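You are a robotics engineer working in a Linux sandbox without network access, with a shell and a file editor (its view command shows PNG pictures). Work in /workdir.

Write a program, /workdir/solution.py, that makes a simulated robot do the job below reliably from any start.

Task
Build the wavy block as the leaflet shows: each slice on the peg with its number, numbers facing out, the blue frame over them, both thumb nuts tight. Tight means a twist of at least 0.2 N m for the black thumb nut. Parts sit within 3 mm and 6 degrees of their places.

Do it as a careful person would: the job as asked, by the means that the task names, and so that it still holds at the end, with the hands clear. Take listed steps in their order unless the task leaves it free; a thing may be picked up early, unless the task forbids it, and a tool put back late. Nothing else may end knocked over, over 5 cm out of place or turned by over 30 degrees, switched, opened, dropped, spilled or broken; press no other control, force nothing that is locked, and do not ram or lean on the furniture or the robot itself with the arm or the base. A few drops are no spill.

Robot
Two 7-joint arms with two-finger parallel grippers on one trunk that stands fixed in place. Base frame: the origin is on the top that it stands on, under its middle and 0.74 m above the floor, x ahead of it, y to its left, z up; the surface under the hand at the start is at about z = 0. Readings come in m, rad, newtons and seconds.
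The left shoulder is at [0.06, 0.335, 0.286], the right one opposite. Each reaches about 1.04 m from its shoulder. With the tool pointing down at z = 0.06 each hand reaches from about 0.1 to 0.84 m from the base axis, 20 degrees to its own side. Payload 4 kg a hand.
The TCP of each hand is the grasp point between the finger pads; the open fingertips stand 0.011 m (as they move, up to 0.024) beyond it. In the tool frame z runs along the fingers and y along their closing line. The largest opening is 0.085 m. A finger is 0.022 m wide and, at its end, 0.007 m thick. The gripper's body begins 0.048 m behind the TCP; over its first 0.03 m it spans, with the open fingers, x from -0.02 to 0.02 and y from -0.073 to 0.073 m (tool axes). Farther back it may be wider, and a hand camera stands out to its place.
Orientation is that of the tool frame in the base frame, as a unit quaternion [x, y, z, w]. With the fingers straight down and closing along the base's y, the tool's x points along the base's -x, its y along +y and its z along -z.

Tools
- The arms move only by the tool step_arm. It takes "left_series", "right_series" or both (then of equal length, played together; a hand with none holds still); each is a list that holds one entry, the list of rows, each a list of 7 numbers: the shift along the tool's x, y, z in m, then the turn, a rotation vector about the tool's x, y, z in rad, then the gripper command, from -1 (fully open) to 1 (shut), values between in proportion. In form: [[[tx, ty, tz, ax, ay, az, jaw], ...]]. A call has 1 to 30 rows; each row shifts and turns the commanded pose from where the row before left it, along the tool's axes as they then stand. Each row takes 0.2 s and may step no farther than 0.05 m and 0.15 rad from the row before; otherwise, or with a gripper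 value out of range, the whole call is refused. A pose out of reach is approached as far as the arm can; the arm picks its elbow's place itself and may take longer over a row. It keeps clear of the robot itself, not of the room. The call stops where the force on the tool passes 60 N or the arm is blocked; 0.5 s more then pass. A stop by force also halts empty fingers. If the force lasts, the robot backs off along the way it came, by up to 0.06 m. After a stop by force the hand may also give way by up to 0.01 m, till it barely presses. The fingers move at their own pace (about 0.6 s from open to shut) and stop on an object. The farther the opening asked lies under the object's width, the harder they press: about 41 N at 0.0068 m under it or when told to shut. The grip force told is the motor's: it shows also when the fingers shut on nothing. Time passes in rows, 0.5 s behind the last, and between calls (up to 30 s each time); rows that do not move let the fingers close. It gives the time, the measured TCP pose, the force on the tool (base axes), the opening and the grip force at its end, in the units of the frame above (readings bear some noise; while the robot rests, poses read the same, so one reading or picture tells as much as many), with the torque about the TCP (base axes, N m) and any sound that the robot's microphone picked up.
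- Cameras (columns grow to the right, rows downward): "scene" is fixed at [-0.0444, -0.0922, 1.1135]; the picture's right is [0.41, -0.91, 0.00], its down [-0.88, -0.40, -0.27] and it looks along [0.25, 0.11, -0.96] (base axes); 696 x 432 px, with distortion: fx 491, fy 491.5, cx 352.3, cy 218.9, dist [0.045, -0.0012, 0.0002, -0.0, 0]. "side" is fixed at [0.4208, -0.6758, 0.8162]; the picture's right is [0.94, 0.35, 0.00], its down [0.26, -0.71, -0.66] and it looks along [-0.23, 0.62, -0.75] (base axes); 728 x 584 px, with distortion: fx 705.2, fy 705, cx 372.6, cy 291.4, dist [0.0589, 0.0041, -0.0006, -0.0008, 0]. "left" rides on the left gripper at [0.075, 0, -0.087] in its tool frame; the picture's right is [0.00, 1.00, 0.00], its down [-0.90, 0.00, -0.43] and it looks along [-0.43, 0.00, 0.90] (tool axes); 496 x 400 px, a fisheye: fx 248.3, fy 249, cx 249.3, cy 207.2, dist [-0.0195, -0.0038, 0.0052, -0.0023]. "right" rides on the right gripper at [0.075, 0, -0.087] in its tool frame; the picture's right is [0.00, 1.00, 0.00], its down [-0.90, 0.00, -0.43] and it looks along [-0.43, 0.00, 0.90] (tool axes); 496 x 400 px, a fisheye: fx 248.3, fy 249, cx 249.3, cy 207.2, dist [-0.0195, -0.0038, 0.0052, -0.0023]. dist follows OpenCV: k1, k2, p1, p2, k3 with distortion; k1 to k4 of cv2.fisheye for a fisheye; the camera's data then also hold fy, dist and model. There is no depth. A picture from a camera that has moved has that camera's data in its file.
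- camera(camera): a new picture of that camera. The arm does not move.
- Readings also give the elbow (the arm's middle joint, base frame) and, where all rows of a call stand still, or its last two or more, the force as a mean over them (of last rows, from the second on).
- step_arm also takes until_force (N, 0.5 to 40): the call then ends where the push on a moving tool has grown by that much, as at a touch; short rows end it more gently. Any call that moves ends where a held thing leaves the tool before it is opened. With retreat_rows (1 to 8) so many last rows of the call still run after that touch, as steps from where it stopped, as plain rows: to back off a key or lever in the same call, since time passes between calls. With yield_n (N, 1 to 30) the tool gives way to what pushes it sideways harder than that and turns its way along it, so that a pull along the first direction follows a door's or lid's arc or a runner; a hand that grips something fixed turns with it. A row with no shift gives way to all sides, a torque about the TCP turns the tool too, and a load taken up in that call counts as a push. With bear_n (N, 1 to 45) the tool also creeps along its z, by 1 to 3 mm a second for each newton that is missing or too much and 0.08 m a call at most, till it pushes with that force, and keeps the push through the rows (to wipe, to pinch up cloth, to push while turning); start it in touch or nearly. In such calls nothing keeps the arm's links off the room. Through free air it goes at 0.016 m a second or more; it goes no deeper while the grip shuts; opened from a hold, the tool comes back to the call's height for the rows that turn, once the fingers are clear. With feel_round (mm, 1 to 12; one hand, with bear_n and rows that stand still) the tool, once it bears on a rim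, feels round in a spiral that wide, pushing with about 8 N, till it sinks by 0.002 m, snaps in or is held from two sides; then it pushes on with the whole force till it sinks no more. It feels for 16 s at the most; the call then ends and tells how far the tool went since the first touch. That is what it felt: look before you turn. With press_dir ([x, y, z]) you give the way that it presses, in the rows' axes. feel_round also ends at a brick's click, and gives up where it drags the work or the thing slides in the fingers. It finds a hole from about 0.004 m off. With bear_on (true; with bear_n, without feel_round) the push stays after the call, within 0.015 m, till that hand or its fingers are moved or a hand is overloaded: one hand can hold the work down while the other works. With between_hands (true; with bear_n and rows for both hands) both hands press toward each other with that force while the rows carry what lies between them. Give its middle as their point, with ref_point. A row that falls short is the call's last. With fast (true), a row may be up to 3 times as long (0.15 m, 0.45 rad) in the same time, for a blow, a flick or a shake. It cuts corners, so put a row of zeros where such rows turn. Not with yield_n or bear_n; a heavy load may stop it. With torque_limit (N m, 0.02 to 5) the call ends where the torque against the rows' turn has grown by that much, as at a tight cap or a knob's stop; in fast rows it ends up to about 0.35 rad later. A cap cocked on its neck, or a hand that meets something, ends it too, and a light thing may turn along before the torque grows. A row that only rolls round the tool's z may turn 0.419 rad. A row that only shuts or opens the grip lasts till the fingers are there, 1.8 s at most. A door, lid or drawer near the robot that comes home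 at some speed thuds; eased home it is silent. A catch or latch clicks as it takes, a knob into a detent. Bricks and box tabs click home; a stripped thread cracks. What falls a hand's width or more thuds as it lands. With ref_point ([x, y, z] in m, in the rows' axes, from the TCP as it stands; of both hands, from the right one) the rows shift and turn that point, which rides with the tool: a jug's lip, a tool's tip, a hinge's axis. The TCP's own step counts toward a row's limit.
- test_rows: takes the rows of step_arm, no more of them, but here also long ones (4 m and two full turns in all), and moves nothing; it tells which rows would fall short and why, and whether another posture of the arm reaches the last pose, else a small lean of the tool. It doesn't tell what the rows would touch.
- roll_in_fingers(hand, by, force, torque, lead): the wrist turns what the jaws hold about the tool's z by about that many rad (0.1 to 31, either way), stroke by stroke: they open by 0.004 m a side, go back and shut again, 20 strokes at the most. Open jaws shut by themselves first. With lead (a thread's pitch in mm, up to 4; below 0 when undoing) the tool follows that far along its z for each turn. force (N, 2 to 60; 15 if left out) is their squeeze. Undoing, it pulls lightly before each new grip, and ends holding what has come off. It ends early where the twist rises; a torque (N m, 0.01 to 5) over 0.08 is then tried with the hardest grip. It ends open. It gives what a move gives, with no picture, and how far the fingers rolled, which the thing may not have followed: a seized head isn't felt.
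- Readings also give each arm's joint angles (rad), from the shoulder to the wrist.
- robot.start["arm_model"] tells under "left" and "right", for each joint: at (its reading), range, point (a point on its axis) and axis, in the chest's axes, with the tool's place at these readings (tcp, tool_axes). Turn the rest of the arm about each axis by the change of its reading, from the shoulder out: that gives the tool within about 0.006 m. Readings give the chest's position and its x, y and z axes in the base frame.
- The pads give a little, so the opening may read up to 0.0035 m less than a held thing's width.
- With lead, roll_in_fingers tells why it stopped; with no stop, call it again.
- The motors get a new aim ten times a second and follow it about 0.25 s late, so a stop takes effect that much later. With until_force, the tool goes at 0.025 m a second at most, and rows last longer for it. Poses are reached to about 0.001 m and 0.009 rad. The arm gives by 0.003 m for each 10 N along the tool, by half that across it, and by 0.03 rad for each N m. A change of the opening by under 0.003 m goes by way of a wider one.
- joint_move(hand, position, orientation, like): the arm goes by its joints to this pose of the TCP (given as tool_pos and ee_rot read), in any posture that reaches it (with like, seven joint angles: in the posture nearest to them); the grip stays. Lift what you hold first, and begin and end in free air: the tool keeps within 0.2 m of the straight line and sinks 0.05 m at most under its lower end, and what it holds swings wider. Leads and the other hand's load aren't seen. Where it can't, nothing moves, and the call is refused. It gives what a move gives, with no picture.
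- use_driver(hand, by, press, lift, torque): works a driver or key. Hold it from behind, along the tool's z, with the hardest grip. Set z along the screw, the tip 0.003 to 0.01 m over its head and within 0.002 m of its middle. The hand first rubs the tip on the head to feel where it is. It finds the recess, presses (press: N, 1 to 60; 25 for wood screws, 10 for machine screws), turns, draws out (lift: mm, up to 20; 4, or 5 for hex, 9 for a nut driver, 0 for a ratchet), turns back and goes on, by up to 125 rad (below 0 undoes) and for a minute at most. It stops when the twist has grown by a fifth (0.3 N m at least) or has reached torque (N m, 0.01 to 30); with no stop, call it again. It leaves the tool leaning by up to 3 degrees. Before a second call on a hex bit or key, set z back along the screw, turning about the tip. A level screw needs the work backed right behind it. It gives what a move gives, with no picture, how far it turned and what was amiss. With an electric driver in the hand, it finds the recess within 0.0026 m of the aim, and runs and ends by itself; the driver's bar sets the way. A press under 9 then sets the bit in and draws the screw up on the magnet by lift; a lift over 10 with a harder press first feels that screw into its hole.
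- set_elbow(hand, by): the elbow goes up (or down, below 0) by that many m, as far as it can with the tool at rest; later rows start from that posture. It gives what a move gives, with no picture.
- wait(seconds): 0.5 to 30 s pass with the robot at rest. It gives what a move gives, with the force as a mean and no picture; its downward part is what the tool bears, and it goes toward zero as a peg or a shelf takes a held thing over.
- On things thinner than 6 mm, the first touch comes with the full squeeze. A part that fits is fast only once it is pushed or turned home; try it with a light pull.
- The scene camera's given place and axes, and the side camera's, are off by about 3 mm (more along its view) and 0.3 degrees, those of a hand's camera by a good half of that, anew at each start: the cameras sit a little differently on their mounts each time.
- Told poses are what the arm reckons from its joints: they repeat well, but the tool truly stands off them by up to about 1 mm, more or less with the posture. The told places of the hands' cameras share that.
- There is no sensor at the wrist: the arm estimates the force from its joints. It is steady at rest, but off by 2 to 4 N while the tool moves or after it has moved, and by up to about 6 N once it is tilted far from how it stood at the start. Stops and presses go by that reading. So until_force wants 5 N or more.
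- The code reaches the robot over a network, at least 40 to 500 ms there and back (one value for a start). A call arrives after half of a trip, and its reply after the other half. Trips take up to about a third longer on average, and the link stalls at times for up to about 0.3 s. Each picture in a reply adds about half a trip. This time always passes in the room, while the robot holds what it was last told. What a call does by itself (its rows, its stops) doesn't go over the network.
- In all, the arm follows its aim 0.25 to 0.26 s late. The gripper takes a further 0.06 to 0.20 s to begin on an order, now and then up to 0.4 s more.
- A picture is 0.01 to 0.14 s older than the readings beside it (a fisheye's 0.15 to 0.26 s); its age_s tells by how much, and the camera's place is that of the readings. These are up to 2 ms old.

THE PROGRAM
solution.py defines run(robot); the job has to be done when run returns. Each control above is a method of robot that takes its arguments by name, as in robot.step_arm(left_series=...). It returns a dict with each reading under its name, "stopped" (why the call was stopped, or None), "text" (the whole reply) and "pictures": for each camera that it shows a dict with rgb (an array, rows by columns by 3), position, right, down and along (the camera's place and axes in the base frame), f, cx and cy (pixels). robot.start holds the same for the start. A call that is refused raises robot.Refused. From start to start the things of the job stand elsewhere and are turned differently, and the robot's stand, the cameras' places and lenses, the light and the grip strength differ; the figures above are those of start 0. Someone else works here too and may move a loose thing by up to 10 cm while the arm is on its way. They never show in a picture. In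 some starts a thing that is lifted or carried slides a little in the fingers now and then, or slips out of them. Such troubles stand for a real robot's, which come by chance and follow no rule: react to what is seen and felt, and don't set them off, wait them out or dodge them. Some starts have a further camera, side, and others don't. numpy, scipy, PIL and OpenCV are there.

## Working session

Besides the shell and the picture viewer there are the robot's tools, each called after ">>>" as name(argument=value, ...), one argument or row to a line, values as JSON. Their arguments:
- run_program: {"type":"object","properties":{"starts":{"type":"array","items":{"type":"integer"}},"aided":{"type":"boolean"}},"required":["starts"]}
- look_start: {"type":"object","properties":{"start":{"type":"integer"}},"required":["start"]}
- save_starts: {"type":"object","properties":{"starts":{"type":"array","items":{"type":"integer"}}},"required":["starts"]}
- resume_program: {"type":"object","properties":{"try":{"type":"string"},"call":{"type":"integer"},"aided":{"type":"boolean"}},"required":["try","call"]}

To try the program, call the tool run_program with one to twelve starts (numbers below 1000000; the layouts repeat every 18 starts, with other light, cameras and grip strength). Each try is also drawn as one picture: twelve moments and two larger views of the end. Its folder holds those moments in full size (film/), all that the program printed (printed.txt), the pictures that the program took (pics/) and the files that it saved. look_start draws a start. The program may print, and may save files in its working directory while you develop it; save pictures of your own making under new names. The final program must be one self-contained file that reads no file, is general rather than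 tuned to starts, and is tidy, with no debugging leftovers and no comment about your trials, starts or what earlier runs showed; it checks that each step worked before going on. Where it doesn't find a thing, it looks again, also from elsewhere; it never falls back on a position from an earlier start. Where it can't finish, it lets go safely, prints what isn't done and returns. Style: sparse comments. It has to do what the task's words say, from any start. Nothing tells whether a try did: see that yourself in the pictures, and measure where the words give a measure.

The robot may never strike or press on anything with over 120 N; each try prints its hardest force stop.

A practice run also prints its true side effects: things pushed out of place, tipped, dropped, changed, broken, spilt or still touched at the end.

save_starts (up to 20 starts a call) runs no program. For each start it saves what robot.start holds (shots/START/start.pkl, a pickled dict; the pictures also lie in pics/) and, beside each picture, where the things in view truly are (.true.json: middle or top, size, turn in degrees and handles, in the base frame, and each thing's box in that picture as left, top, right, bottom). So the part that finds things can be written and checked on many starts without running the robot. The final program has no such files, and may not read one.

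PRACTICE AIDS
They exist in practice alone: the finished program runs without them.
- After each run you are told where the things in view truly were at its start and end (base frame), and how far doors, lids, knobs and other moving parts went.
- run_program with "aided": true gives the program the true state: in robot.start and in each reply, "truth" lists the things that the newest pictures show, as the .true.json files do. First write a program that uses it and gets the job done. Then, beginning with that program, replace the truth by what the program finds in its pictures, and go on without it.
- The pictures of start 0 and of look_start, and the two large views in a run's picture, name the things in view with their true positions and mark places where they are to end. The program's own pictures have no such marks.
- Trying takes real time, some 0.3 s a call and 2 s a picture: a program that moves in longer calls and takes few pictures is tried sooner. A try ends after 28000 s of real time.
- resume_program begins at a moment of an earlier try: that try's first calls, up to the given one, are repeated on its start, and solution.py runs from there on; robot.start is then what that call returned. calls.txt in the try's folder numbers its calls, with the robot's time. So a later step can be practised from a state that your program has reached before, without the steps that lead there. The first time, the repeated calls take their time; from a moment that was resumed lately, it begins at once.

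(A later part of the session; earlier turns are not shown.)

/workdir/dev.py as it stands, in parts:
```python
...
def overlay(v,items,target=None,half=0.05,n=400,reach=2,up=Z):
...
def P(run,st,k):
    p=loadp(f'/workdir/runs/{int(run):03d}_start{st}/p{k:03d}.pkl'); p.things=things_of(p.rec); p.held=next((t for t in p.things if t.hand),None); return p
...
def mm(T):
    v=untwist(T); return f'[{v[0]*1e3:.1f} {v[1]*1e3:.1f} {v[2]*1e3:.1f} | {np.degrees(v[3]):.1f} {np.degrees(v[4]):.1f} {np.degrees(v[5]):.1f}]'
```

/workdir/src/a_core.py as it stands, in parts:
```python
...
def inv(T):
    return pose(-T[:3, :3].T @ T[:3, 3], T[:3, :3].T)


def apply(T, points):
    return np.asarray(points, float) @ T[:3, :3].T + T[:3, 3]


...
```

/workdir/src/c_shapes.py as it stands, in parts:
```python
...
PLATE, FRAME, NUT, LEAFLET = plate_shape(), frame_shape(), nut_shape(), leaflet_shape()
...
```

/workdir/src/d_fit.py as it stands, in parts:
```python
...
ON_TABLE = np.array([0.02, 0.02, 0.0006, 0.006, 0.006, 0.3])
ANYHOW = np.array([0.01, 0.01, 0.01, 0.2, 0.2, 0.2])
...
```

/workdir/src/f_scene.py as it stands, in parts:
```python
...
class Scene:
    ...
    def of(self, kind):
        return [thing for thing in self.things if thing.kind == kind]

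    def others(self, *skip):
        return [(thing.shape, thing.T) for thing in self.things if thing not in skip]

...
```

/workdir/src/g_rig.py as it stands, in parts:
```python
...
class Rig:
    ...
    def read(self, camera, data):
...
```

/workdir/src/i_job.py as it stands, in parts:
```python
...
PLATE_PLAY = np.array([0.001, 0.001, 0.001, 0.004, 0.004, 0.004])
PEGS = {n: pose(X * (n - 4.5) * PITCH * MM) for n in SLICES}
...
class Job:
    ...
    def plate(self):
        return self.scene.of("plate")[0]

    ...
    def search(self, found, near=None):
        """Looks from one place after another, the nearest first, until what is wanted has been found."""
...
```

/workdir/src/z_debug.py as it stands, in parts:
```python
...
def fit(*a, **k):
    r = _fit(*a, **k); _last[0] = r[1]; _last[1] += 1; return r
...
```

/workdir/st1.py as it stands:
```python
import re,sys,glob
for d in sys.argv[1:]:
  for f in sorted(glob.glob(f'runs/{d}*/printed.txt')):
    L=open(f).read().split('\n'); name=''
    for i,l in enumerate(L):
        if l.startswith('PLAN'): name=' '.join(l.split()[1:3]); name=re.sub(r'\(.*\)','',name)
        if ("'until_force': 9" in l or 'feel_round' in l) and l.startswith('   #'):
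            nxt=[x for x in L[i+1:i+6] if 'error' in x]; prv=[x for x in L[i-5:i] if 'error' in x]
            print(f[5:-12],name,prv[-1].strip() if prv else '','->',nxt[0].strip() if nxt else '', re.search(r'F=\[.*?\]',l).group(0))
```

```bash
cd /workdir && ls runs runs/008_start0 | head -60; grep -n "PLAN nut" runs/008_start0/printed.txt | head; awk '/PLAN nut/{f=1} f' runs/008_start0/printed.txt | cut -c1-420 | head -120
```

```text
runs:
002_start0
003_start0
004_start0
005_start0
006_start0
007_start0
007_start2
008_start0
008_start1
008_start3
008_start4
008_start5
008_start6

runs/008_start0:
calls.txt
film
film.png
p001.pkl
p002.pkl
p003.pkl
p004.pkl
p005.pkl
p006.pkl
p007.pkl
p008.pkl
p009.pkl
p010.pkl
p011.pkl
p012.pkl
p013.pkl
p014.pkl
p015.pkl
p016.pkl
p017.pkl
p018.pkl
p019.pkl
p020.pkl
p021.pkl
p022.pkl
p023.pkl
p024.pkl
p025.pkl
p026.pkl
p027.pkl
p028.pkl
p029.pkl
p030.pkl
p031.pkl
p032.pkl
p033.pkl
p034.pkl
p035.pkl
p036.pkl
p037.pkl
p038.pkl
p039.pkl
p040.pkl
p041.pkl
575:PLAN nut(0.175,-0.241,0) left ('fit', np.float64(5.235987755982989), 0.0, 0.0) final=True goal=[ 0.2896 -0.0542] q=[ 1.3707  0.8097  0.      1.2534  0.0006  1.0775 -0.3238] -> [ 1.0293  0.4968  0.      1.7407 -0.0001  0.9039  2.1127]
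609:PLAN nut(0.198,0.213,0) right ('fit', np.float64(0.5235987755982988), 0.0, 0.0) final=True goal=[0.2897 0.174 ] q=[ 1.3204  0.763   0.      1.3512  0.0008  1.0264 -0.7972] -> [1.1409 0.71   0.     1.3355 0.0001 1.0963 2.0004]
PLAN nut(0.175,-0.241,0) left ('fit', np.float64(5.235987755982989), 0.0, 0.0) final=True goal=[ 0.2896 -0.0542] q=[ 1.3707  0.8097  0.      1.2534  0.0006  1.0775 -0.3238] -> [ 1.0293  0.4968  0.      1.7407 -0.0001  0.9039  2.1127]
   #327 537.8 joint_move right  p=[-0.1153, -0.6317, 0.323] F=[0.8, -1.4, -2.2] w=0.0669 q7=-2.513  
   #328 539.1 step_arm left  p=[0.29, 0.0405, 0.1312] F=[1.7, -0.8, 1.4] w=0.0451 q7=0.667  
   #329 542.8 joint_move left  p=[0.1747, -0.2405, 0.1175] F=[0.9, 0.3, 0.5] w=0.0451 q7=-0.321  
   picture p120 left (#330) cpu=51
     follow nut(0.175,-0.241,0) moved [0.3 -0.0 -0.0 | -0.0 -0.0 0.0] there=True support 0.70
   #331 544.5 step_arm left  p=[0.1749, -0.241, 0.0456] F=[0.1, -0.7, 1.1] w=0.0451 q7=-0.323  
   picture p121 left (#332) cpu=51
     follow nut(0.175,-0.241,0) moved [0.2 0.0 0.1 | -0.0 -0.0 0.0] there=True support 0.52
   #333 546.0 step_arm left {'until_force': 10} p=[0.1746, -0.2405, 0.0276] F=[0.4, -0.5, 1.8] w=0.0451 q7=-0.325  
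   picture p122 left (#334) cpu=51
     follow nut(0.175,-0.241,0) moved [-0.3 -0.4 0.1 | -0.0 -0.0 -0.0] there=True support 0.47
   #335 547.6 step_arm left  p=[0.1746, -0.2407, 0.0281] F=[0.1, -0.7, 1.8] w=0.0255 q7=-0.325  
   #336 548.8 step_arm left  p=[0.1753, -0.2404, 0.118] F=[0.8, 0.0, 0.0] w=0.0255 q7=-0.325  
   #337 556.8 joint_move left  p=[0.29, -0.0547, 0.1518] F=[0.3, -1.3, 0.9] w=0.0255 q7=2.121  
   #338 558.0 step_arm left  p=[0.2898, -0.0541, 0.0822] F=[0.8, -0.2, 1.1] w=0.0255 q7=2.142  
   picture p123 left (#339) cpu=51
     hole [ 0.2 -0.8  0. ] contrast 0.82
     plate [-0.4 -0.1 0.3 | -0.0 0.0 0.0] support 0.85
   #340 559.1 step_arm left  p=[0.291, -0.0543, 0.075] F=[0.7, -0.1, 1.7] w=0.0255 q7=2.135  
   picture p124 left (#341) cpu=51
     hole [0. 0. 0.] contrast 0.83
     plate [-0.1 0.2 -0.1 | 0.0 -0.0 0.0] support 0.85
   #342 560.1 step_arm left  p=[0.2911, -0.0541, 0.0748] F=[0.2, -0.6, 1.6] w=0.0255 q7=2.154  
   #343 561.8 step_arm left {'until_force': 6} p=[0.2914, -0.0538, 0.068] F=[0.5, 0.4, 2.1] w=0.0252 q7=2.152 stopped in row 5 (left hand): TOUCH's line, as far along as the tool got 
   #344 565.8 step_arm left {'bear_n': 5, 'torque_limit': 0.4} p=[0.2841, -0.0648, 0.0629] F=[-6.3, -25.8, -16.3] w=0.0249 q7=3.086  {'left hand out of reach, approached as far as the arm can': 'row 16 (row 16: joint 7 at its end (1 is at the shoulder); short by 0.0 m and 0.122 rad)'}
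   #345 567.0 step_arm left {'until_force': 6} p=[0.2843, -0.0639, 0.0641] F=[0.1, -0.5, 1.6] w=0.0249 q7=3.07 stopped in row 3 (left hand): TOUCH's line, as far along as the tool got 
   #346 630.1 roll_in_fingers left {'by': 31, 'force': 20, 'torque': 0.45, 'lead': 1.0} p=[0.2912, -0.0538, 0.0613] F=[0.0, -1.5, 1.4] w=0.0577 q7=2.946  {'fingers rolled': 12.217, 'strokes': 5}
   #347 702.2 roll_in_fingers left {'by': 31, 'force': 20, 'torque': 0.45, 'lead': 1.0} p=[0.2904, -0.0533, 0.0584] F=[2.4, -0.4, 1.6] w=0.0389 q7=2.826  {'fingers rolled': 15.533, 'strokes': 6}
   #348 770.8 roll_in_fingers left {'by': 31, 'force': 20, 'torque': 0.45, 'lead': 1.0} p=[0.2904, -0.0538, 0.0581] F=[-0.2, 0.3, 1.4] w=0.0375 q7=1.826  {'fingers rolled': 11.414, 'strokes': 6}
   #349 785.3 roll_in_fingers left {'by': 31, 'force': 20, 'torque': 0.45, 'lead': 1.0} p=[0.2904, -0.0536, 0.0577] F=[0.8, -0.4, 1.3] w=0.0389 q7=2.539 the twist at the wrist rose to the torque asked for {'fingers rolled': 0.646, 'strokes': 2}
   picture p125 left (#350) cpu=51
   #351 786.8 step_arm left  p=[0.2902, -0.0537, 0.1478] F=[1.8, -0.8, 1.6] w=0.0389 q7=2.658  
   picture p126 left (#352) cpu=51
PLAN nut(0.198,0.213,0) right ('fit', np.float64(0.5235987755982988), 0.0, 0.0) final=True goal=[0.2897 0.174 ] q=[ 1.3204  0.763   0.      1.3512  0.0008  1.0264 -0.7972] -> [1.1409 0.71   0.     1.3355 0.0001 1.0963 2.0004]
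   #353 790.9 joint_move left  p=[0.4909, 0.5192, 0.2625] F=[0.5, -0.1, 1.6] w=0.0389 q7=2.588  
   #354 794.6 joint_move left  p=[-0.0237, 0.7802, 0.4482] F=[1.4, 0.1, 3.1] w=0.0389 q7=2.545  
   #355 796.9 joint_move left  p=[-0.1693, 0.7263, 0.3465] F=[0.3, -1.1, 2.1] w=0.0389 q7=2.644  
   #356 798.0 step_arm right  p=[-0.115, -0.6314, 0.3231] F=[-0.4, 0.6, -1.2] w=0.0448 q7=-2.513  
   #357 801.1 joint_move right  p=[0.2094, -0.6212, 0.3878] F=[-0.9, -1.2, -0.6] w=0.0448 q7=-2.279  
   #358 805.4 joint_move right  p=[0.5226, -0.285, 0.2785] F=[-0.1, -3.0, -2.9] w=0.0448 q7=-1.534  
   #359 809.6 joint_move right  p=[0.1967, 0.2133, 0.1179] F=[0.2, -2.1, -1.5] w=0.0448 q7=-0.815  
   picture p127 right (#360) cpu=52
     follow nut(0.200,0.212,-0) moved [2.4 -1.4 -0.0 | 0.0 -0.0 0.0] there=True support 0.67
   #361 811.3 step_arm right  p=[0.2006, 0.2119, 0.046] F=[0.3, -0.6, -1.2] w=0.0448 q7=-0.803  
   picture p128 right (#362) cpu=52
     follow nut(0.199,0.211,-0) moved [-1.1 -0.4 -0.0 | 0.0 -0.0 0.0] there=True support 0.55
   #363 812.9 step_arm right {'until_force': 10} p=[0.1996, 0.2109, 0.0273] F=[0.1, -1.0, 0.5] w=0.0448 q7=-0.805  
   picture p129 right (#364) cpu=52
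     follow nut(0.199,0.211,-0) moved [0.2 -0.2 -0.2 | 0.0 -0.0 -0.0] there=True support 0.53
   #365 814.4 step_arm right  p=[0.1992, 0.2111, 0.0276] F=[1.3, -0.9, -0.5] w=0.0252 q7=-0.806  
   #366 815.8 step_arm right  p=[0.1989, 0.2109, 0.1179] F=[0.1, -1.2, -1.1] w=0.0252 q7=-0.805  
   #367 824.6 joint_move right  p=[0.2896, 0.1743, 0.1515] F=[-1.0, -2.5, -0.9] w=0.0252 q7=1.976  
   #368 825.9 step_arm right  p=[0.2897, 0.1746, 0.0819] F=[0.7, -2.6, -1.0] w=0.0252 q7=1.962  
   picture p130 right (#369) cpu=52
     hole [-0.2 -0.6  0. ] contrast 0.85
     plate [0.1 -0.1 0.7 | -0.0 -0.1 0.0] support 0.84
   #370 826.9 step_arm right  p=[0.2878, 0.1732, 0.0754] F=[0.8, -2.4, 0.2] w=0.0252 q7=1.981  
   picture p131 right (#371) cpu=52
     hole [0. 0. 0.] contrast 0.96
     plate [0.2 1.2 1.0 | -0.1 -0.1 0.4] support 0.82
   #372 828.0 step_arm right  p=[0.2879, 0.1744, 0.0761] F=[-2.1, -2.8, -1.5] w=0.0252 q7=1.979  
   #373 830.1 step_arm right {'until_force': 6} p=[0.2885, 0.1744, 0.0683] F=[-1.0, -1.4, -0.9] w=0.0252 q7=1.979 stopped in row 6 (right hand): TOUCH's line, as far along as the tool got 
   #374 836.8 step_arm right {'bear_n': 5, 'torque_limit': 0.4} p=[0.2899, 0.1743, 0.0674] F=[-1.8, -2.7, 3.5] w=0.0252 q7=-1.45  
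   #375 838.5 step_arm right {'until_force': 6} p=[0.2899, 0.1743, 0.0674] F=[-0.4, -0.6, -3.6] w=0.0252 q7=-1.452  
trying again: the nut's thread did not catch
   #376 840.0 step_arm right  p=[0.2909, 0.1749, 0.1243] F=[-0.6, -1.2, -1.7] w=0.0 q7=-1.496 stopped in row 4 (right hand): the held thing left the tool; the commanded pose is now the measured one 
giving up: the nut slipped out of the fingers
not done: a thumb nut
```

```bash
cd /workdir && grep -n "did not stay" -B22 -A12 runs/008_start1/printed.txt | cut -c1-300 | head -80; python3 st1.py 008 | cut -c1-200 | head -120
```

```text
312-   #179 325.9 step_arm right  p=[0.2913, -0.1625, 0.1456] F=[0.5, 0.6, 3.2] w=0.0518 q7=-2.154  
313-   #180 329.2 step_arm right {'until_force': 10} p=[0.2911, -0.1605, 0.0783] F=[-1.4, 1.5, 1.5] w=0.0518 q7=-2.119  
314-   picture p068 right (#181) cpu=44
315-     grip True off nominal [0.0 -0.1 -0.7 | -0.2 -0.8 -0.1] support 0.82 fits 1
316-     plate [-0.1 0.1 0.2 | 0.0 -0.2 0.0] support 0.90
317-     error [3.6 -0.1 13.4 | -0.2 0.3 0.3]
318-   #182 330.3 step_arm right  p=[0.2919, -0.1564, 0.0766] F=[0.2, 0.6, 1.7] w=0.0518 q7=-2.135  
319-   picture p069 right (#183) cpu=44
320-     grip True off nominal [0.1 -0.1 -0.6 | -0.3 -0.7 -0.1] support 0.79 fits 1
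321-     plate [-0.4 -0.0 0.0 | -0.0 -0.1 0.0] support 0.90
322-     error [-0.7 0.6 11.6 | -0.2 0.3 -0.1]
323-   #184 331.5 step_arm right  p=[0.2912, -0.1571, 0.0752] F=[-1.3, 1.3, 2.2] w=0.0518 q7=-2.155  
324-   #185 332.7 step_arm right {'until_force': 9} p=[0.2907, -0.157, 0.0737] F=[-0.5, 1.2, 5.1] w=0.0518 q7=-2.155 stopped in row 3 (right hand): TOUCH's line, as far along as the tool got 
325-   #186 338.5 step_arm right {'bear_n': 12, 'feel_round': 3} p=[0.2909, -0.1535, 0.0645] F=[-0.2, 1.7, 2.5] w=0.0518 q7=-2.138 stopped in row 2 (right hand): it sank and bears again, or is held from two sides; the commanded pose is now the measured one {'the right tool went since the first touch
326-   picture p070 right (#187) cpu=44
327-     grip True off nominal [1.6 0.1 1.7 | 0.6 -0.9 -0.2] support 0.71 fits 1
328-     plate [-0.4 -0.4 0.0 | 0.0 -0.1 0.0] support 0.86
329-     error [-1.7 0.2 1.7 | 1.0 -0.1 -0.2]
330-   #188 340.0 step_arm right  p=[0.2909, -0.1535, 0.0644] F=[0.7, 2.1, 1.5] w=0.0659 q7=-2.14  
331-   #189 341.5 step_arm right  p=[0.2906, -0.1531, 0.1556] F=[0.6, 1.2, 0.9] w=0.0659 q7=-2.173  
332-   picture p071 right (#190) cpu=44
333-     plate [0.1 -0.1 -0.3 | -0.0 -0.2 0.0] support 0.91
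334:trying again: the slice did not stay on its place
335-PLAN slice5(0.291,-0.148,-90) left ('fit', 0.0, 0.0, 0.0) final=True goal=[ 0.291  -0.1483] q=[1.1251 0.6709 0.     1.4068 0.0056 1.0679 0.4449] -> [1.1251 0.6728 0.     1.3971 0.0041 1.0791 0.4447]
336-   #191 345.0 joint_move right  p=[0.5175, -0.3291, 0.3467] F=[-0.6, 1.4, 3.3] w=0.0659 q7=-2.169  
337-   #192 346.1 step_arm left  p=[0.3925, 0.2261, 0.3234] F=[-0.1, 1.0, -0.5] w=0.0742 q7=0.452  
338-   #193 349.0 joint_move left  p=[0.2906, -0.1533, 0.1526] F=[0.9, 1.5, -0.4] w=0.0742 q7=0.426  
339-   picture p072 left (#194) cpu=44
340-     follow slice5(0.291,-0.148,-90) moved [0.0 0.0 0.0 | 0.0 0.0 0.0] there=False doubt=-0.11 support 0.74
341-     see: new [] gone ['slice5(0.291,-0.148,-90)'] missing ['slice']
342-planning anew: the slice is not as it seemed
343-   picture p073 left (#195) cpu=45
344-   picture p074 scene (#196) cpu=45
345-   #197 355.7 joint_move left  p=[0.3921, 0.226, 0.3238] F=[0.3, 0.3, 1.1] w=0.0742 q7=0.433  
346-   #198 362.8 joint_move right  p=[0.2685, -0.1203, 0.3] F=[0.2, 0.4, 1.0] w=0.0659 q7=0.016  
008_start0 slice1 left error [0.2 0.2 11.0 | 0.3 0.5 0.0] -> error [-0.8 -2.2 0.5 | 0.5 -0.8 0.2] F=[1.0, -0.7, 2.5]
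008_start0 slice1 left error [0.2 0.2 11.0 | 0.3 0.5 0.0] -> error [-0.8 -2.2 0.5 | 0.5 -0.8 0.2] F=[1.3, -1.4, 2.5]
008_start0 slice1 left error [-0.4 -0.1 10.2 | -0.5 -0.3 0.0] -> error [-1.1 -2.3 0.1 | 0.1 -1.0 -0.1] F=[0.8, -0.3, 2.0]
008_start0 slice1 left error [-0.4 -0.1 10.2 | -0.5 -0.3 0.0] -> error [-1.1 -2.3 0.1 | 0.1 -1.0 -0.1] F=[1.0, -0.3, 1.8]
008_start0 slice1 left error [0.5 0.1 12.0 | -0.0 0.2 -0.4] -> error [-1.1 -2.2 0.3 | 0.4 -0.4 -0.2] F=[0.4, 0.9, 0.9]
008_start0 slice1 left error [0.5 0.1 12.0 | -0.0 0.2 -0.4] -> error [-1.1 -2.2 0.3 | 0.4 -0.4 -0.2] F=[1.3, -0.4, 2.8]
008_start0 slice1 left error [-0.6 0.1 10.8 | -0.1 0.0 -0.0] -> error [-0.9 -1.9 0.5 | 0.5 -0.7 -0.0] F=[1.1, -0.6, 1.3]
008_start0 slice1 left error [-0.6 0.1 10.8 | -0.1 0.0 -0.0] -> error [-0.9 -1.9 0.5 | 0.5 -0.7 -0.0] F=[0.9, -0.4, 1.7]
008_start0 slice2 left error [-0.2 0.3 10.6 | -0.6 -0.2 0.3] -> error [-1.3 -2.2 -0.5 | 0.3 -0.5 -0.1] F=[1.3, -1.0, 0.9]
008_start0 slice2 left error [-0.2 0.3 10.6 | -0.6 -0.2 0.3] -> error [-1.3 -2.2 -0.5 | 0.3 -0.5 -0.1] F=[1.1, -1.1, 2.0]
008_start0 slice2 left error [-0.2 0.3 10.7 | -0.4 -0.2 0.3] -> error [-1.6 -2.4 -0.4 | 0.2 0.0 -0.0] F=[1.2, 0.4, 1.6]
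008_start0 slice2 left error [-0.2 0.3 10.7 | -0.4 -0.2 0.3] -> error [-1.6 -2.4 -0.4 | 0.2 0.0 -0.0] F=[1.7, 0.7, 2.6]
008_start0 slice2 left error [0.2 0.1 10.1 | -0.2 -0.4 0.0] -> error [-1.5 -2.3 -0.3 | 0.3 0.1 -0.3] F=[0.7, 0.1, 2.3]
008_start0 slice2 left error [0.2 0.1 10.1 | -0.2 -0.4 0.0] -> error [-1.5 -2.3 -0.3 | 0.3 0.1 -0.3] F=[0.9, -0.3, 2.4]
008_start0 slice2 left error [-0.4 0.4 11.4 | -0.0 -0.2 -0.1] -> error [-1.0 -1.8 0.8 | 1.1 0.5 -0.3] F=[0.4, -0.7, 2.0]
008_start0 slice2 left error [-0.4 0.4 11.4 | -0.0 -0.2 -0.1] -> error [-1.0 -1.8 0.8 | 1.1 0.5 -0.3] F=[0.8, -0.9, 2.3]
008_start0 slice3 left error [-0.3 0.3 10.9 | -0.3 0.1 -0.0] -> error [0.1 -0.2 0.8 | 0.8 0.3 0.4] F=[1.1, 0.2, 1.5]
008_start0 slice3 left error [-0.3 0.3 10.9 | -0.3 0.1 -0.0] -> error [0.1 -0.2 0.8 | 0.8 0.3 0.4] F=[0.9, 0.5, 2.0]
008_start0 slice4 left error [-0.4 0.5 11.1 | -0.2 0.2 -0.1] -> error [-0.2 0.4 -0.1 | 0.4 0.3 0.2] F=[0.4, 2.0, 5.8]
008_start0 slice5 right error [-0.5 -0.5 10.6 | -0.0 -0.2 -0.2] -> error [0.2 1.6 0.5 | -0.0 0.2 0.3] F=[0.7, -4.3, 4.2]
008_start0 slice6 left error [0.2 -0.1 10.8 | 0.2 0.1 -0.0] -> error [-1.1 -2.0 0.2 | 0.6 -0.2 0.0] F=[0.6, -0.7, 1.8]
008_start0 slice6 left error [0.2 -0.1 10.8 | 0.2 0.1 -0.0] -> error [-1.1 -2.0 0.2 | 0.6 -0.2 0.0] F=[0.4, -0.8, 1.3]
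008_start0 slice6 left error [0.6 -0.4 10.3 | -0.3 -0.2 0.1] -> error [-1.4 -2.0 -0.4 | 0.5 -0.7 -0.1] F=[0.1, -0.1, 1.1]
008_start0 slice6 left error [0.6 -0.4 10.3 | -0.3 -0.2 0.1] -> error [-1.4 -2.0 -0.4 | 0.5 -0.7 -0.1] F=[1.3, -0.8, 1.7]
008_start0 slice7 left error [0.4 -0.2 11.3 | 0.2 -0.2 0.0] -> error [0.5 -0.1 1.4 | 0.6 0.7 -0.1] F=[0.1, -0.6, 2.4]
008_start0 slice8 left error [0.4 0.2 11.9 | 0.3 0.4 -0.0] -> error [0.2 -0.1 0.2 | 0.4 0.4 -0.2] F=[-0.1, 1.6, 7.6]
008_start0 frame left error [0.4 -0.6 66.8 | 0.0 0.0 -0.2] -> error [-1.1 0.0 25.5 | 0.7 -0.3 -0.2] F=[1.5, -1.1, 0.2]
008_start0 frame left error [-1.1 0.0 25.5 | 0.7 -0.3 -0.2] -> error [-0.7 -0.0 1.1 | 0.3 -0.4 0.2] F=[1.6, -0.8, -0.1]
008_start1 slice1 left error [-0.3 0.4 11.8 | 0.2 0.1 -0.0] -> error [2.0 0.0 0.4 | 0.3 -0.5 0.2] F=[-1.1, 0.6, 1.0]
008_start1 slice1 left error [-0.3 0.4 11.8 | 0.2 0.1 -0.0] -> error [2.0 0.0 0.4 | 0.3 -0.5 0.2] F=[-0.8, -0.4, 1.8]
008_start1 slice2 left error [0.3 0.1 11.9 | 0.2 -0.0 -0.6] -> error [-0.7 -0.1 -0.5 | 0.3 -0.0 0.1] F=[-1.1, 3.1, 6.8]
008_start1 slice3 right error [-0.4 0.2 10.9 | 0.0 -0.1 0.3] -> error [-3.3 -0.1 -0.8 | 0.5 -0.1 -0.3] F=[-1.0, 0.7, 4.2]
008_start1 slice3 right error [-0.4 0.2 10.9 | 0.0 -0.1 0.3] -> error [-3.3 -0.1 -0.8 | 0.5 -0.1 -0.3] F=[-1.0, 1.0, 3.7]
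008_start1 slice3 right error [0.4 0.5 11.2 | -0.1 -0.0 -0.3] -> error [-3.5 -0.3 -0.7 | 0.1 -0.2 0.5] F=[-0.6, 1.3, 4.2]
008_start1 slice3 right error [0.4 0.5 11.2 | -0.1 -0.0 -0.3] -> error [-3.5 -0.3 -0.7 | 0.1 -0.2 0.5] F=[-0.2, 0.2, 4.0]
008_start1 slice3 right error [0.2 -0.1 11.4 | 0.1 0.2 0.0] -> error [-3.1 0.2 -0.8 | 0.4 -0.5 0.1] F=[-0.7, 0.4, 3.2]
008_start1 slice3 right error [0.2 -0.1 11.4 | 0.1 0.2 0.0] -> error [-3.1 0.2 -0.8 | 0.4 -0.5 0.1] F=[-1.2, 0.8, 3.9]
008_start1 slice3 right error [0.6 0.1 11.2 | 0.2 0.2 -0.1] -> error [-3.1 0.3 -0.8 | 0.4 -0.3 0.1] F=[0.2, -1.7, 4.0]
008_start1 slice3 right error [0.6 0.1 11.2 | 0.2 0.2 -0.1] -> error [-3.1 0.3 -0.8 | 0.4 -0.3 0.1] F=[-1.5, 2.1, 4.0]
008_start1 slice3 right error [-0.3 0.0 11.8 | -0.5 0.1 0.0] -> error [-0.4 -0.1 -0.4 | -0.2 -0.2 0.8] F=[-0.6, 1.7, 3.9]
008_start1 slice4 left error [1.2 0.1 10.8 | 0.2 -0.0 -0.1] -> error [1.6 0.3 -0.5 | -0.1 -0.5 -0.0] F=[-1.2, -2.8, 2.4]
008_start1 slice5 right error [-0.7 0.6 11.6 | -0.2 0.3 -0.1] -> error [-1.7 0.2 1.7 | 1.0 -0.1 -0.2] F=[-0.5, 1.2, 5.1]
008_start1 slice5 right error [-0.7 0.6 11.6 | -0.2 0.3 -0.1] -> error [-1.7 0.2 1.7 | 1.0 -0.1 -0.2] F=[-0.2, 1.7, 2.5]
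008_start3 slice1 right error [-0.7 0.5 11.3 | 1.0 0.1 -0.4] -> error [-0.5 -0.2 -0.1 | -0.4 -0.1 0.4] F=[-1.9, -2.5, 8.6]
008_start3 slice2 left error [-0.3 -0.2 11.1 | 0.1 -0.1 0.4] -> error [-0.9 -0.1 -0.8 | -0.1 0.1 0.3] F=[-0.2, 1.0, 0.0]
008_start3 slice3 left error [0.4 -0.7 10.5 | -0.5 0.1 0.1] -> error [-0.6 0.4 -1.0 | 0.0 -0.1 0.1] F=[-1.1, 0.5, 2.7]
008_start3 slice4 left error [-0.0 0.8 10.5 | 0.6 -0.2 -0.3] -> error [-0.2 -0.1 -0.1 | -0.4 0.4 0.1] F=[-0.1, 0.8, 5.1]
008_start3 slice5 right error [-0.4 -0.3 11.2 | 0.0 0.2 -0.2] -> error [-0.2 0.3 0.0 | -0.1 0.2 -0.0] F=[-0.2, -2.2, 7.5]
008_start3 slice6 left error [0.2 0.7 11.3 | 0.3 -0.1 0.1] -> error [-0.6 -0.4 -0.2 | -0.1 0.2 0.2] F=[-0.2, 0.3, 1.6]
008_start3 slice7 right error [-0.6 0.0 10.9 | -0.3 -0.3 -0.3] -> error [-0.4 0.6 -0.6 | 0.0 0.0 0.2] F=[0.6, 0.6, 2.5]
008_start3 slice8 right error [-0.6 -0.1 11.4 | -0.1 0.5 -0.2] -> error [-0.6 -0.3 -0.3 | -0.4 0.3 0.6] F=[1.7, -1.2, 1.3]
008_start3 frame right error [-0.2 -0.4 90.1 | 0.6 -0.2 -0.0] -> error [0.9 0.4 24.7 | -0.2 0.0 -0.1] F=[0.5, 0.3, -0.6]
008_start3 frame right error [0.9 0.4 24.7 | -0.2 0.0 -0.1] -> error [-0.8 0.3 1.3 | -0.3 0.5 -0.2] F=[-1.4, -1.4, 1.6]
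008_start4 slice1 right error [-0.5 -0.2 11.1 | 0.5 -0.1 -0.2] -> error [-0.1 -0.1 0.6 | -0.4 0.3 0.1] F=[-0.4, -1.5, 6.3]
008_start4 slice2 right error [-0.6 0.5 11.1 | 0.1 0.0 -0.2] -> error [-0.6 0.1 -0.7 | 0.5 -0.2 -0.5] F=[-0.5, -1.1, 2.5]
008_start4 slice3 right error [0.7 -0.6 10.7 | -0.1 -0.1 0.2] -> error [-0.2 0.4 0.1 | -0.2 0.3 -0.1] F=[-1.5, -2.0, 5.2]
008_start4 slice4 left error [0.5 -0.0 10.8 | -0.6 -0.3 0.2] -> error [-1.8 -1.0 -0.4 | -0.2 -0.7 0.4] F=[0.5, 0.8, 0.7]
008_start4 slice4 left error [0.5 -0.0 10.8 | -0.6 -0.3 0.2] -> error [-1.8 -1.0 -0.4 | -0.2 -0.7 0.4] F=[1.3, -2.0, 1.2]
008_start4 slice5 right error [-0.3 -0.3 11.2 | 0.1 -0.0 0.0] -> error [0.3 0.5 0.1 | 0.2 0.2 0.1] F=[-1.0, -2.7, 6.8]
008_start4 slice6 left error [-0.4 0.2 10.7 | -0.1 -0.0 0.4] -> error [-1.4 -0.9 -0.1 | 0.4 -0.7 -0.1] F=[0.1, -0.1, 0.2]
008_start4 slice6 left error [-0.4 0.2 10.7 | -0.1 -0.0 0.4] -> error [-1.4 -0.9 -0.1 | 0.4 -0.7 -0.1] F=[1.0, -1.8, 0.1]
008_start4 slice7 left error [0.9 -0.2 11.8 | -0.4 0.5 -0.1] -> error [-1.3 -0.6 -0.7 | 0.3 -1.7 0.7] F=[0.0, -1.1, -1.5]
008_start4 slice7 left error [0.9 -0.2 11.8 | -0.4 0.5 -0.1] -> error [-1.3 -0.6 -0.7 | 0.3 -1.7 0.7] F=[-1.6, -0.9, 0.2]
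008_start4 slice8 left error [-0.3 0.2 11.6 | 0.2 0.3 -0.2] -> error [0.1 -0.1 0.2 | 0.0 0.5 0.2] F=[-1.6, 1.5, 5.0]
008_start4 frame left error [0.1 -1.0 89.7 | 0.4 0.3 0.1] -> error [0.1 0.1 26.0 | 0.2 0.7 0.3] F=[0.1, -0.9, -1.0]
008_start4 frame left error [0.1 0.1 26.0 | 0.2 0.7 0.3] -> error [-0.1 0.0 1.7 | -0.6 0.6 -0.3] F=[-0.7, -2.2, -0.6]
008_start5 slice1 right error [-0.2 0.2 11.1 | 0.0 0.1 0.2] -> error [-0.4 -0.0 0.4 | -0.0 -0.0 0.1] F=[-0.5, 1.4, 4.1]
008_start5 slice2 right error [-0.2 -0.3 10.8 | -0.3 0.1 0.0] -> error [-0.3 0.1 0.2 | -0.6 0.5 0.3] F=[0.4, -0.4, 3.5]
008_start5 slice3 right error [0.1 0.1 10.8 | 0.0 0.1 0.2] -> error [-0.7 0.1 -0.4 | 0.1 0.3 0.2] F=[-1.6, 2.0, 4.1]
008_start6 slice1 left error [0.2 0.3 11.8 | -0.1 0.0 -0.2] -> error [0.4 2.2 1.4 | -0.2 0.4 0.2] F=[1.3, -1.2, 0.0]
008_start6 slice1 left error [0.2 0.3 11.8 | -0.1 0.0 -0.2] -> error [0.4 2.2 1.4 | -0.2 0.4 0.2] F=[1.6, -1.4, 1.3]
008_start6 slice1 left error [0.3 0.4 10.4 | -0.2 0.2 0.1] -> error [0.1 2.1 0.9 | -0.3 0.1 -0.3] F=[0.8, -1.0, 1.2]
008_start6 slice1 left error [0.3 0.4 10.4 | -0.2 0.2 0.1] -> error [0.1 2.1 0.9 | -0.3 0.1 -0.3] F=[2.1, -2.1, 0.4]
008_start6 slice1 left error [-0.8 -0.8 11.0 | 0.3 -0.0 -0.1] -> error [0.6 2.2 1.4 | -0.1 0.4 0.3] F=[1.1, -0.7, 0.6]
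008_start6 slice1 left error [-0.8 -0.8 11.0 | 0.3 -0.0 -0.1] -> error [0.6 2.2 1.4 | -0.1 0.4 0.3] F=[0.7, -0.9, 0.6]
008_start6 slice1 left error [0.4 1.0 10.8 | 0.0 0.2 0.3] -> error [0.3 2.2 1.1 | -0.3 0.3 -0.2] F=[0.7, -0.1, 0.6]
008_start6 slice1 left error [0.4 1.0 10.8 | 0.0 0.2 0.3] -> error [0.3 2.2 1.1 | -0.3 0.3 -0.2] F=[1.2, 0.1, 0.3]
008_start6 slice1 left error [0.7 -0.9 12.9 | -1.1 0.3 -0.0] -> error [-0.3 0.3 1.1 | -0.5 0.4 0.6] F=[0.3, -1.1, 0.6]
008_start6 slice2 right error [-0.9 0.3 10.8 | -0.1 -0.1 -0.0] -> error [-0.4 -0.2 -0.1 | 0.3 0.4 -0.1] F=[0.7, 0.4, 3.7]
008_start6 slice3 left error [0.1 -0.7 12.3 | -0.4 0.1 0.2] -> error [-0.1 2.0 0.3 | -0.2 0.2 0.4] F=[0.1, -0.4, 0.9]
008_start6 slice3 left error [0.1 -0.7 12.3 | -0.4 0.1 0.2] -> error [-0.1 2.0 0.3 | -0.2 0.2 0.4] F=[1.3, -0.4, 1.7]
008_start6 slice3 left error [-0.0 0.2 10.7 | -0.0 -0.1 0.1] -> error [-0.1 1.9 0.4 | -0.5 0.4 0.1] F=[0.0, -1.6, -0.3]
008_start6 slice3 left error [-0.0 0.2 10.7 | -0.0 -0.1 0.1] -> error [-0.1 1.9 0.4 | -0.5 0.4 0.1] F=[0.2, -0.9, 0.6]
008_start6 slice4 right error [-0.0 0.3 11.1 | 0.1 0.1 0.1] -> error [0.3 -2.2 0.6 | 0.6 0.1 -0.2] F=[1.1, -0.6, 0.1]
008_start6 slice4 right error [-0.0 0.3 11.1 | 0.1 0.1 0.1] -> error [0.3 -2.2 0.6 | 0.6 0.1 -0.2] F=[3.5, -0.4, 1.7]
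008_start6 slice4 right error [-0.5 -0.1 11.0 | -0.1 0.0 -0.1] -> error [0.1 -2.2 0.4 | 0.5 0.6 0.0] F=[2.8, 0.2, 1.0]
008_start6 slice4 right error [-0.5 -0.1 11.0 | -0.1 0.0 -0.1] -> error [0.1 -2.2 0.4 | 0.5 0.6 0.0] F=[1.8, -0.4, 0.4]
008_start6 slice4 right error [0.4 -0.3 10.8 | 0.1 -0.1 0.1] -> error [-0.0 -2.2 0.2 | 0.6 0.6 -0.2] F=[-0.2, -0.1, 1.4]
008_start6 slice4 right error [0.4 -0.3 10.8 | 0.1 -0.1 0.1] -> error [-0.0 -2.2 0.2 | 0.6 0.6 -0.2] F=[-0.3, 0.1, 2.7]
008_start6 slice4 right error [-0.6 -0.2 10.6 | -0.2 0.0 -0.3] -> error [0.2 -2.2 0.4 | 0.6 -0.0 0.1] F=[0.1, -0.1, 2.3]
008_start6 slice4 right error [-0.6 -0.2 10.6 | -0.2 0.0 -0.3] -> error [0.2 -2.2 0.4 | 0.6 -0.0 0.1] F=[2.2, 0.3, 1.1]
008_start6 slice4 right error [0.2 0.0 11.4 | 0.0 -0.3 -0.1] -> error [-0.4 0.2 0.5 | 0.3 0.7 -0.2] F=[-0.8, 0.2, 8.2]
008_start6 slice5 left error [-0.5 0.1 11.4 | -0.1 0.0 0.2] -> error [0.1 1.7 -0.0 | -0.1 1.0 0.1] F=[0.6, -1.3, 0.4]
008_start6 slice5 left error [-0.5 0.1 11.4 | -0.1 0.0 0.2] -> error [0.1 1.7 -0.0 | -0.1 1.0 0.1] F=[1.1, 1.1, 0.9]
008_start6 slice6 right error [-0.1 0.0 10.5 | -0.1 -0.0 0.3] -> error [-0.2 -0.0 0.9 | -0.1 -0.0 0.0] F=[1.7, -2.0, 0.9]
008_start6 slice7 left error [0.1 0.5 9.5 | 0.4 -0.4 -0.2] -> error [-0.5 1.9 -0.6 | 0.1 0.4 0.3] F=[1.4, -0.3, 0.0]
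008_start6 slice7 left error [0.1 0.5 9.5 | 0.4 -0.4 -0.2] -> error [-0.5 1.9 -0.6 | 0.1 0.4 0.3] F=[0.9, 0.0, 0.1]
008_start6 slice8 left error [0.4 0.4 11.7 | 0.3 -0.6 -0.2] -> error [0.5 -0.2 0.7 | -0.6 0.8 0.3] F=[-0.6, 0.9, 6.6]
008_start6 frame left error [-1.0 -0.3 90.2 | -0.7 0.2 0.2] -> error [-0.4 -0.3 25.1 | 0.2 -0.3 0.1] F=[-1.0, 0.2, -0.3]
008_start6 frame left error [-0.4 -0.3 25.1 | 0.2 -0.3 0.1] -> error [-0.6 -0.7 1.0 | 0.7 -0.6 -0.0] F=[1.4, 1.5, 6.3]
```

```bash
cd /workdir && cat > t23.py <<'E'
from dev import *
p=P(8,1,71)
sc=Scene(); sc.things=p.things
t=[t for t in p.things if t.number==5][0]; plate=sc.of('plate')[0]
T,s,_=fit(PLATE,plate.T,[p],PLATE_PLAY,(3,2,1.5),sc.others(plate))
goal=T@PEGS[5]
r=fit(t.shape,goal,[p],ANYHOW,others=sc.others(t,plate)); print(mm(inv(goal)@r[0]),r[1:])
r2=fit(t.shape,goal,[p],ON_TABLE,others=sc.others(t,plate)); print(mm(inv(goal)@r2[0]),r2[1:])
a=overlay(p,[(t.shape,r[0])],target=apply(goal,t.shape.middle),half=0.07,n=600)
b=overlay(p,[(t.shape,goal)],target=apply(goal,t.shape.middle),half=0.07,n=600)
cv2.imwrite('v/a.png',np.hstack([a,b]))
# all after-release pictures
import re
for st in (0,1,3,4,5,6):
    L=open(f'runs/008_start{st}/printed.txt').read().split('\n')
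    for i,l in enumerate(L):
        if l.startswith('SEATED') or 'did not stay' in l:
            k=int(re.search(r'p(\d+)',[x for x in L[:i] if 'picture p' in x][-1].split('picture')[1]).group(1))
            p=P(8,st,k); sc=Scene(); sc.things=p.things; plate=sc.of('plate')[0]
            c=[t for t in p.things if t.loose and t.kind in('slice','frame')]
            t=min(c,key=lambda t:np.linalg.norm(t.T[:3,3]-plate.T[:3,3]))
            T,s,_=fit(PLATE,plate.T,[p],PLATE_PLAY,(3,2,1.5),sc.others(plate))
            goal=T@inv(plate.T)@t.T
            r=fit(t.shape,goal,[p],ANYHOW,others=sc.others(t,plate)); r2=fit(t.shape,goal,[p],np.array([.003,.003,.003,.03,.03,.05]),(4,2.5,1.5),others=sc.others(t,plate))
            print(st,k,t.kind,t.number,mm(inv(goal)@r[0]),'%.2f'%r[1],mm(inv(goal)@r2[0]),'%.2f %d'%r2[1:])
E
python3 t23.py
```

```text
[-0.8 0.3 -1.4 | 0.2 0.0 -0.1] (np.float64(0.735546956803458), np.float64(104.0))
[-0.5 0.2 -0.3 | 0.1 0.0 -0.0] (np.float64(0.7159048565283757), np.float64(104.0))
0 30 slice 1 [-1.6 -1.9 -1.0 | 0.1 -0.1 0.2] 0.80 [-1.6 -1.8 -0.9 | 0.1 -0.2 0.3] 0.79 106
0 52 slice 2 [-0.9 -2.2 1.7 | -1.8 1.1 0.8] 0.63 [-1.0 -1.5 1.4 | -0.2 1.1 0.3] 0.64 93
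0 60 slice 3 [-0.9 -0.3 -1.1 | -0.3 1.0 0.7] 0.69 [-0.8 -0.3 -1.0 | -0.3 0.9 0.6] 0.70 89
0 68 slice 4 [-0.8 0.3 -1.1 | 0.2 0.7 0.7] 0.76 [-0.8 0.3 -0.9 | 0.2 0.7 0.7] 0.76 90
0 76 slice 5 [-0.4 1.7 -1.1 | 0.4 0.2 -0.4] 0.77 [-0.4 1.7 -0.9 | 0.3 0.2 -0.3] 0.78 89
0 87 slice 6 [-1.6 -2.1 -1.0 | 0.2 0.1 -0.1] 0.78 [-1.5 -2.1 -1.0 | 0.2 0.0 -0.1] 0.77 90
0 95 slice 7 [-0.8 0.4 -0.9 | 0.1 0.6 0.7] 0.75 [-0.8 0.4 -0.8 | 0.2 0.6 0.7] 0.76 89
0 108 slice 8 [-0.9 0.0 -2.0 | 0.1 0.4 -0.0] 0.76 [-0.7 0.0 -1.6 | 0.1 0.4 -0.1] 0.77 90
0 119 frame None [0.5 0.1 0.2 | 0.4 -0.1 0.2] 0.81 [0.5 0.1 0.2 | 0.2 -0.1 0.2] 0.83 135
1 21 slice 1 [1.3 0.3 -0.9 | 0.2 -0.1 0.1] 0.85 [1.4 0.3 -0.9 | 0.1 -0.1 0.1] 0.86 106
1 29 slice 2 [-0.9 0.0 -1.3 | 0.2 0.4 0.5] 0.80 [-0.8 0.0 -1.2 | 0.1 0.4 0.5] 0.80 106
1 55 slice 3 [-0.7 -0.1 -0.4 | -0.3 0.5 0.9] 0.68 [-0.7 -0.1 -0.3 | -0.2 0.5 0.8] 0.68 90
1 63 slice 4 [1.1 0.6 -0.4 | 0.5 0.4 -0.4] 0.79 [1.1 0.5 -0.5 | 0.5 0.3 -0.4] 0.79 89
1 71 slice 5 [-3.4 0.1 -1.4 | 0.2 -0.0 -0.1] 0.75 [-3.1 0.1 -1.0 | 0.2 -0.1 -0.8] 0.71 104
3 21 slice 1 [-0.9 0.0 -1.2 | 0.2 0.1 0.3] 0.82 [-0.8 0.0 -1.0 | 0.2 0.1 0.3] 0.81 106
3 34 slice 2 [-0.7 -0.2 -0.4 | -0.4 1.4 -0.1] 0.67 [-0.7 -0.2 -0.5 | -0.2 1.3 -0.1] 0.69 90
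3 42 slice 3 [-0.8 0.1 -0.5 | -0.3 1.0 -0.0] 0.69 [-0.8 0.1 -0.5 | -0.2 1.0 -0.0] 0.69 90
3 50 slice 4 [-1.2 -0.0 -1.4 | 0.2 0.8 -0.5] 0.70 [-1.0 -0.0 -1.2 | 0.3 0.7 -0.4] 0.70 90
3 63 slice 5 [-0.8 0.3 -1.3 | 0.1 -0.0 -0.4] 0.80 [-0.8 0.3 -1.1 | 0.2 0.0 -0.4] 0.80 89
3 71 slice 6 [-1.2 -0.1 -0.0 | 0.6 0.4 -0.2] 0.75 [-1.2 -0.1 -0.3 | 0.4 0.4 -0.0] 0.74 90
3 79 slice 7 [-0.6 0.6 -0.8 | -0.1 0.9 0.4] 0.71 [-0.6 0.6 -0.8 | -0.1 0.8 0.4] 0.71 90
3 87 slice 8 [-0.6 0.0 -1.3 | -0.3 0.5 0.8] 0.77 [-0.6 0.1 -1.1 | -0.2 0.5 0.8] 0.76 99
3 94 frame None [-0.7 0.6 0.2 | 0.2 0.3 -0.2] 0.86 [-0.7 0.6 0.2 | 0.1 0.2 -0.2] 0.85 136
4 21 slice 1 [-0.9 0.0 -0.3 | 0.4 0.6 -1.0] 0.79 [-0.8 0.0 -0.3 | 0.4 0.5 -0.9] 0.79 106
4 29 slice 2 [-0.8 -0.2 -0.3 | -0.1 1.3 -0.0] 0.72 [-0.8 -0.1 -0.5 | 0.0 1.1 -0.1] 0.73 104
4 38 slice 3 [-0.5 0.4 -1.0 | 0.3 0.3 -0.3] 0.76 [-0.5 0.4 -0.9 | 0.2 0.3 -0.3] 0.76 90
4 46 slice 4 [-2.3 -0.8 -1.0 | 0.3 0.7 -0.0] 0.72 [-2.2 -0.8 -0.8 | 0.3 0.7 -0.1] 0.72 90
4 54 slice 5 [-0.2 0.6 -1.2 | 0.3 0.1 -0.0] 0.82 [-0.2 0.6 -1.1 | 0.3 0.1 0.0] 0.85 88
4 62 slice 6 [-2.1 -0.9 -1.0 | 0.2 0.1 0.4] 0.75 [-2.1 -0.9 -0.9 | 0.1 0.1 0.4] 0.74 90
4 75 slice 7 [-1.9 -1.0 -1.1 | -0.1 0.4 0.9] 0.71 [-1.8 -1.0 -0.9 | -0.0 0.4 1.1] 0.71 89
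4 83 slice 8 [-0.7 0.1 -0.8 | -0.6 0.8 0.8] 0.72 [-0.8 0.2 -0.7 | -0.5 0.9 0.5] 0.71 90
4 90 frame None [-0.3 0.7 0.7 | 2.0 -0.0 -0.2] 0.82 [-0.2 0.5 0.5 | 0.6 -0.1 -0.2] 0.82 141
5 21 slice 1 [-0.7 -0.1 -0.1 | 0.1 0.6 -0.3] 0.75 [-0.7 -0.1 -0.2 | 0.1 0.5 -0.3] 0.75 106
5 29 slice 2 [-0.5 -0.0 -0.5 | -0.1 0.9 -0.4] 0.74 [-0.5 -0.0 -0.5 | -0.1 0.8 -0.4] 0.73 90
5 37 slice 3 [-1.2 -0.2 -0.5 | -0.5 0.9 0.2] 0.74 [-1.2 -0.2 -0.4 | -0.4 0.9 0.3] 0.74 90
6 40 slice 1 [-1.1 -0.0 -0.6 | -0.1 0.8 0.6] 0.85 [-1.1 -0.0 -0.6 | -0.1 0.7 0.5] 0.85 106
6 58 slice 2 [-0.8 -0.2 -0.6 | -0.2 1.1 -0.2] 0.75 [-0.7 -0.1 -0.5 | -0.2 1.0 -0.1] 0.75 90
6 69 slice 3 [-0.7 2.0 -0.8 | 0.5 0.8 -0.3] 0.68 [-0.5 1.9 -0.5 | 0.6 0.8 -0.3] 0.65 90
6 95 slice 4 [-0.9 0.3 -0.6 | 0.1 0.5 -0.1] 0.78 [-0.9 0.3 -0.5 | 0.1 0.5 -0.1] 0.78 90
6 103 slice 5 [-0.8 1.8 -1.1 | 0.0 -0.0 0.2] 0.79 [-0.7 1.8 -0.9 | 0.0 -0.0 0.2] 0.78 88
6 116 slice 6 [-1.0 0.3 -0.7 | 0.3 0.2 -0.0] 0.83 [-1.0 0.3 -0.6 | 0.3 0.2 0.0] 0.84 89
6 124 slice 7 [-0.0 2.0 -0.5 | 0.2 -0.0 0.3] 0.83 [-0.0 2.0 -0.5 | 0.2 0.0 0.3] 0.84 89
6 132 slice 8 [-0.6 -0.1 -1.1 | 0.3 0.4 0.1] 0.78 [-0.5 -0.1 -1.0 | 0.2 0.4 0.1] 0.78 90
6 139 frame None [-0.8 -0.3 0.2 | -0.3 -0.5 0.1] 0.80 [-0.8 -0.3 0.3 | -0.2 -0.5 0.1] 0.79 140
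```

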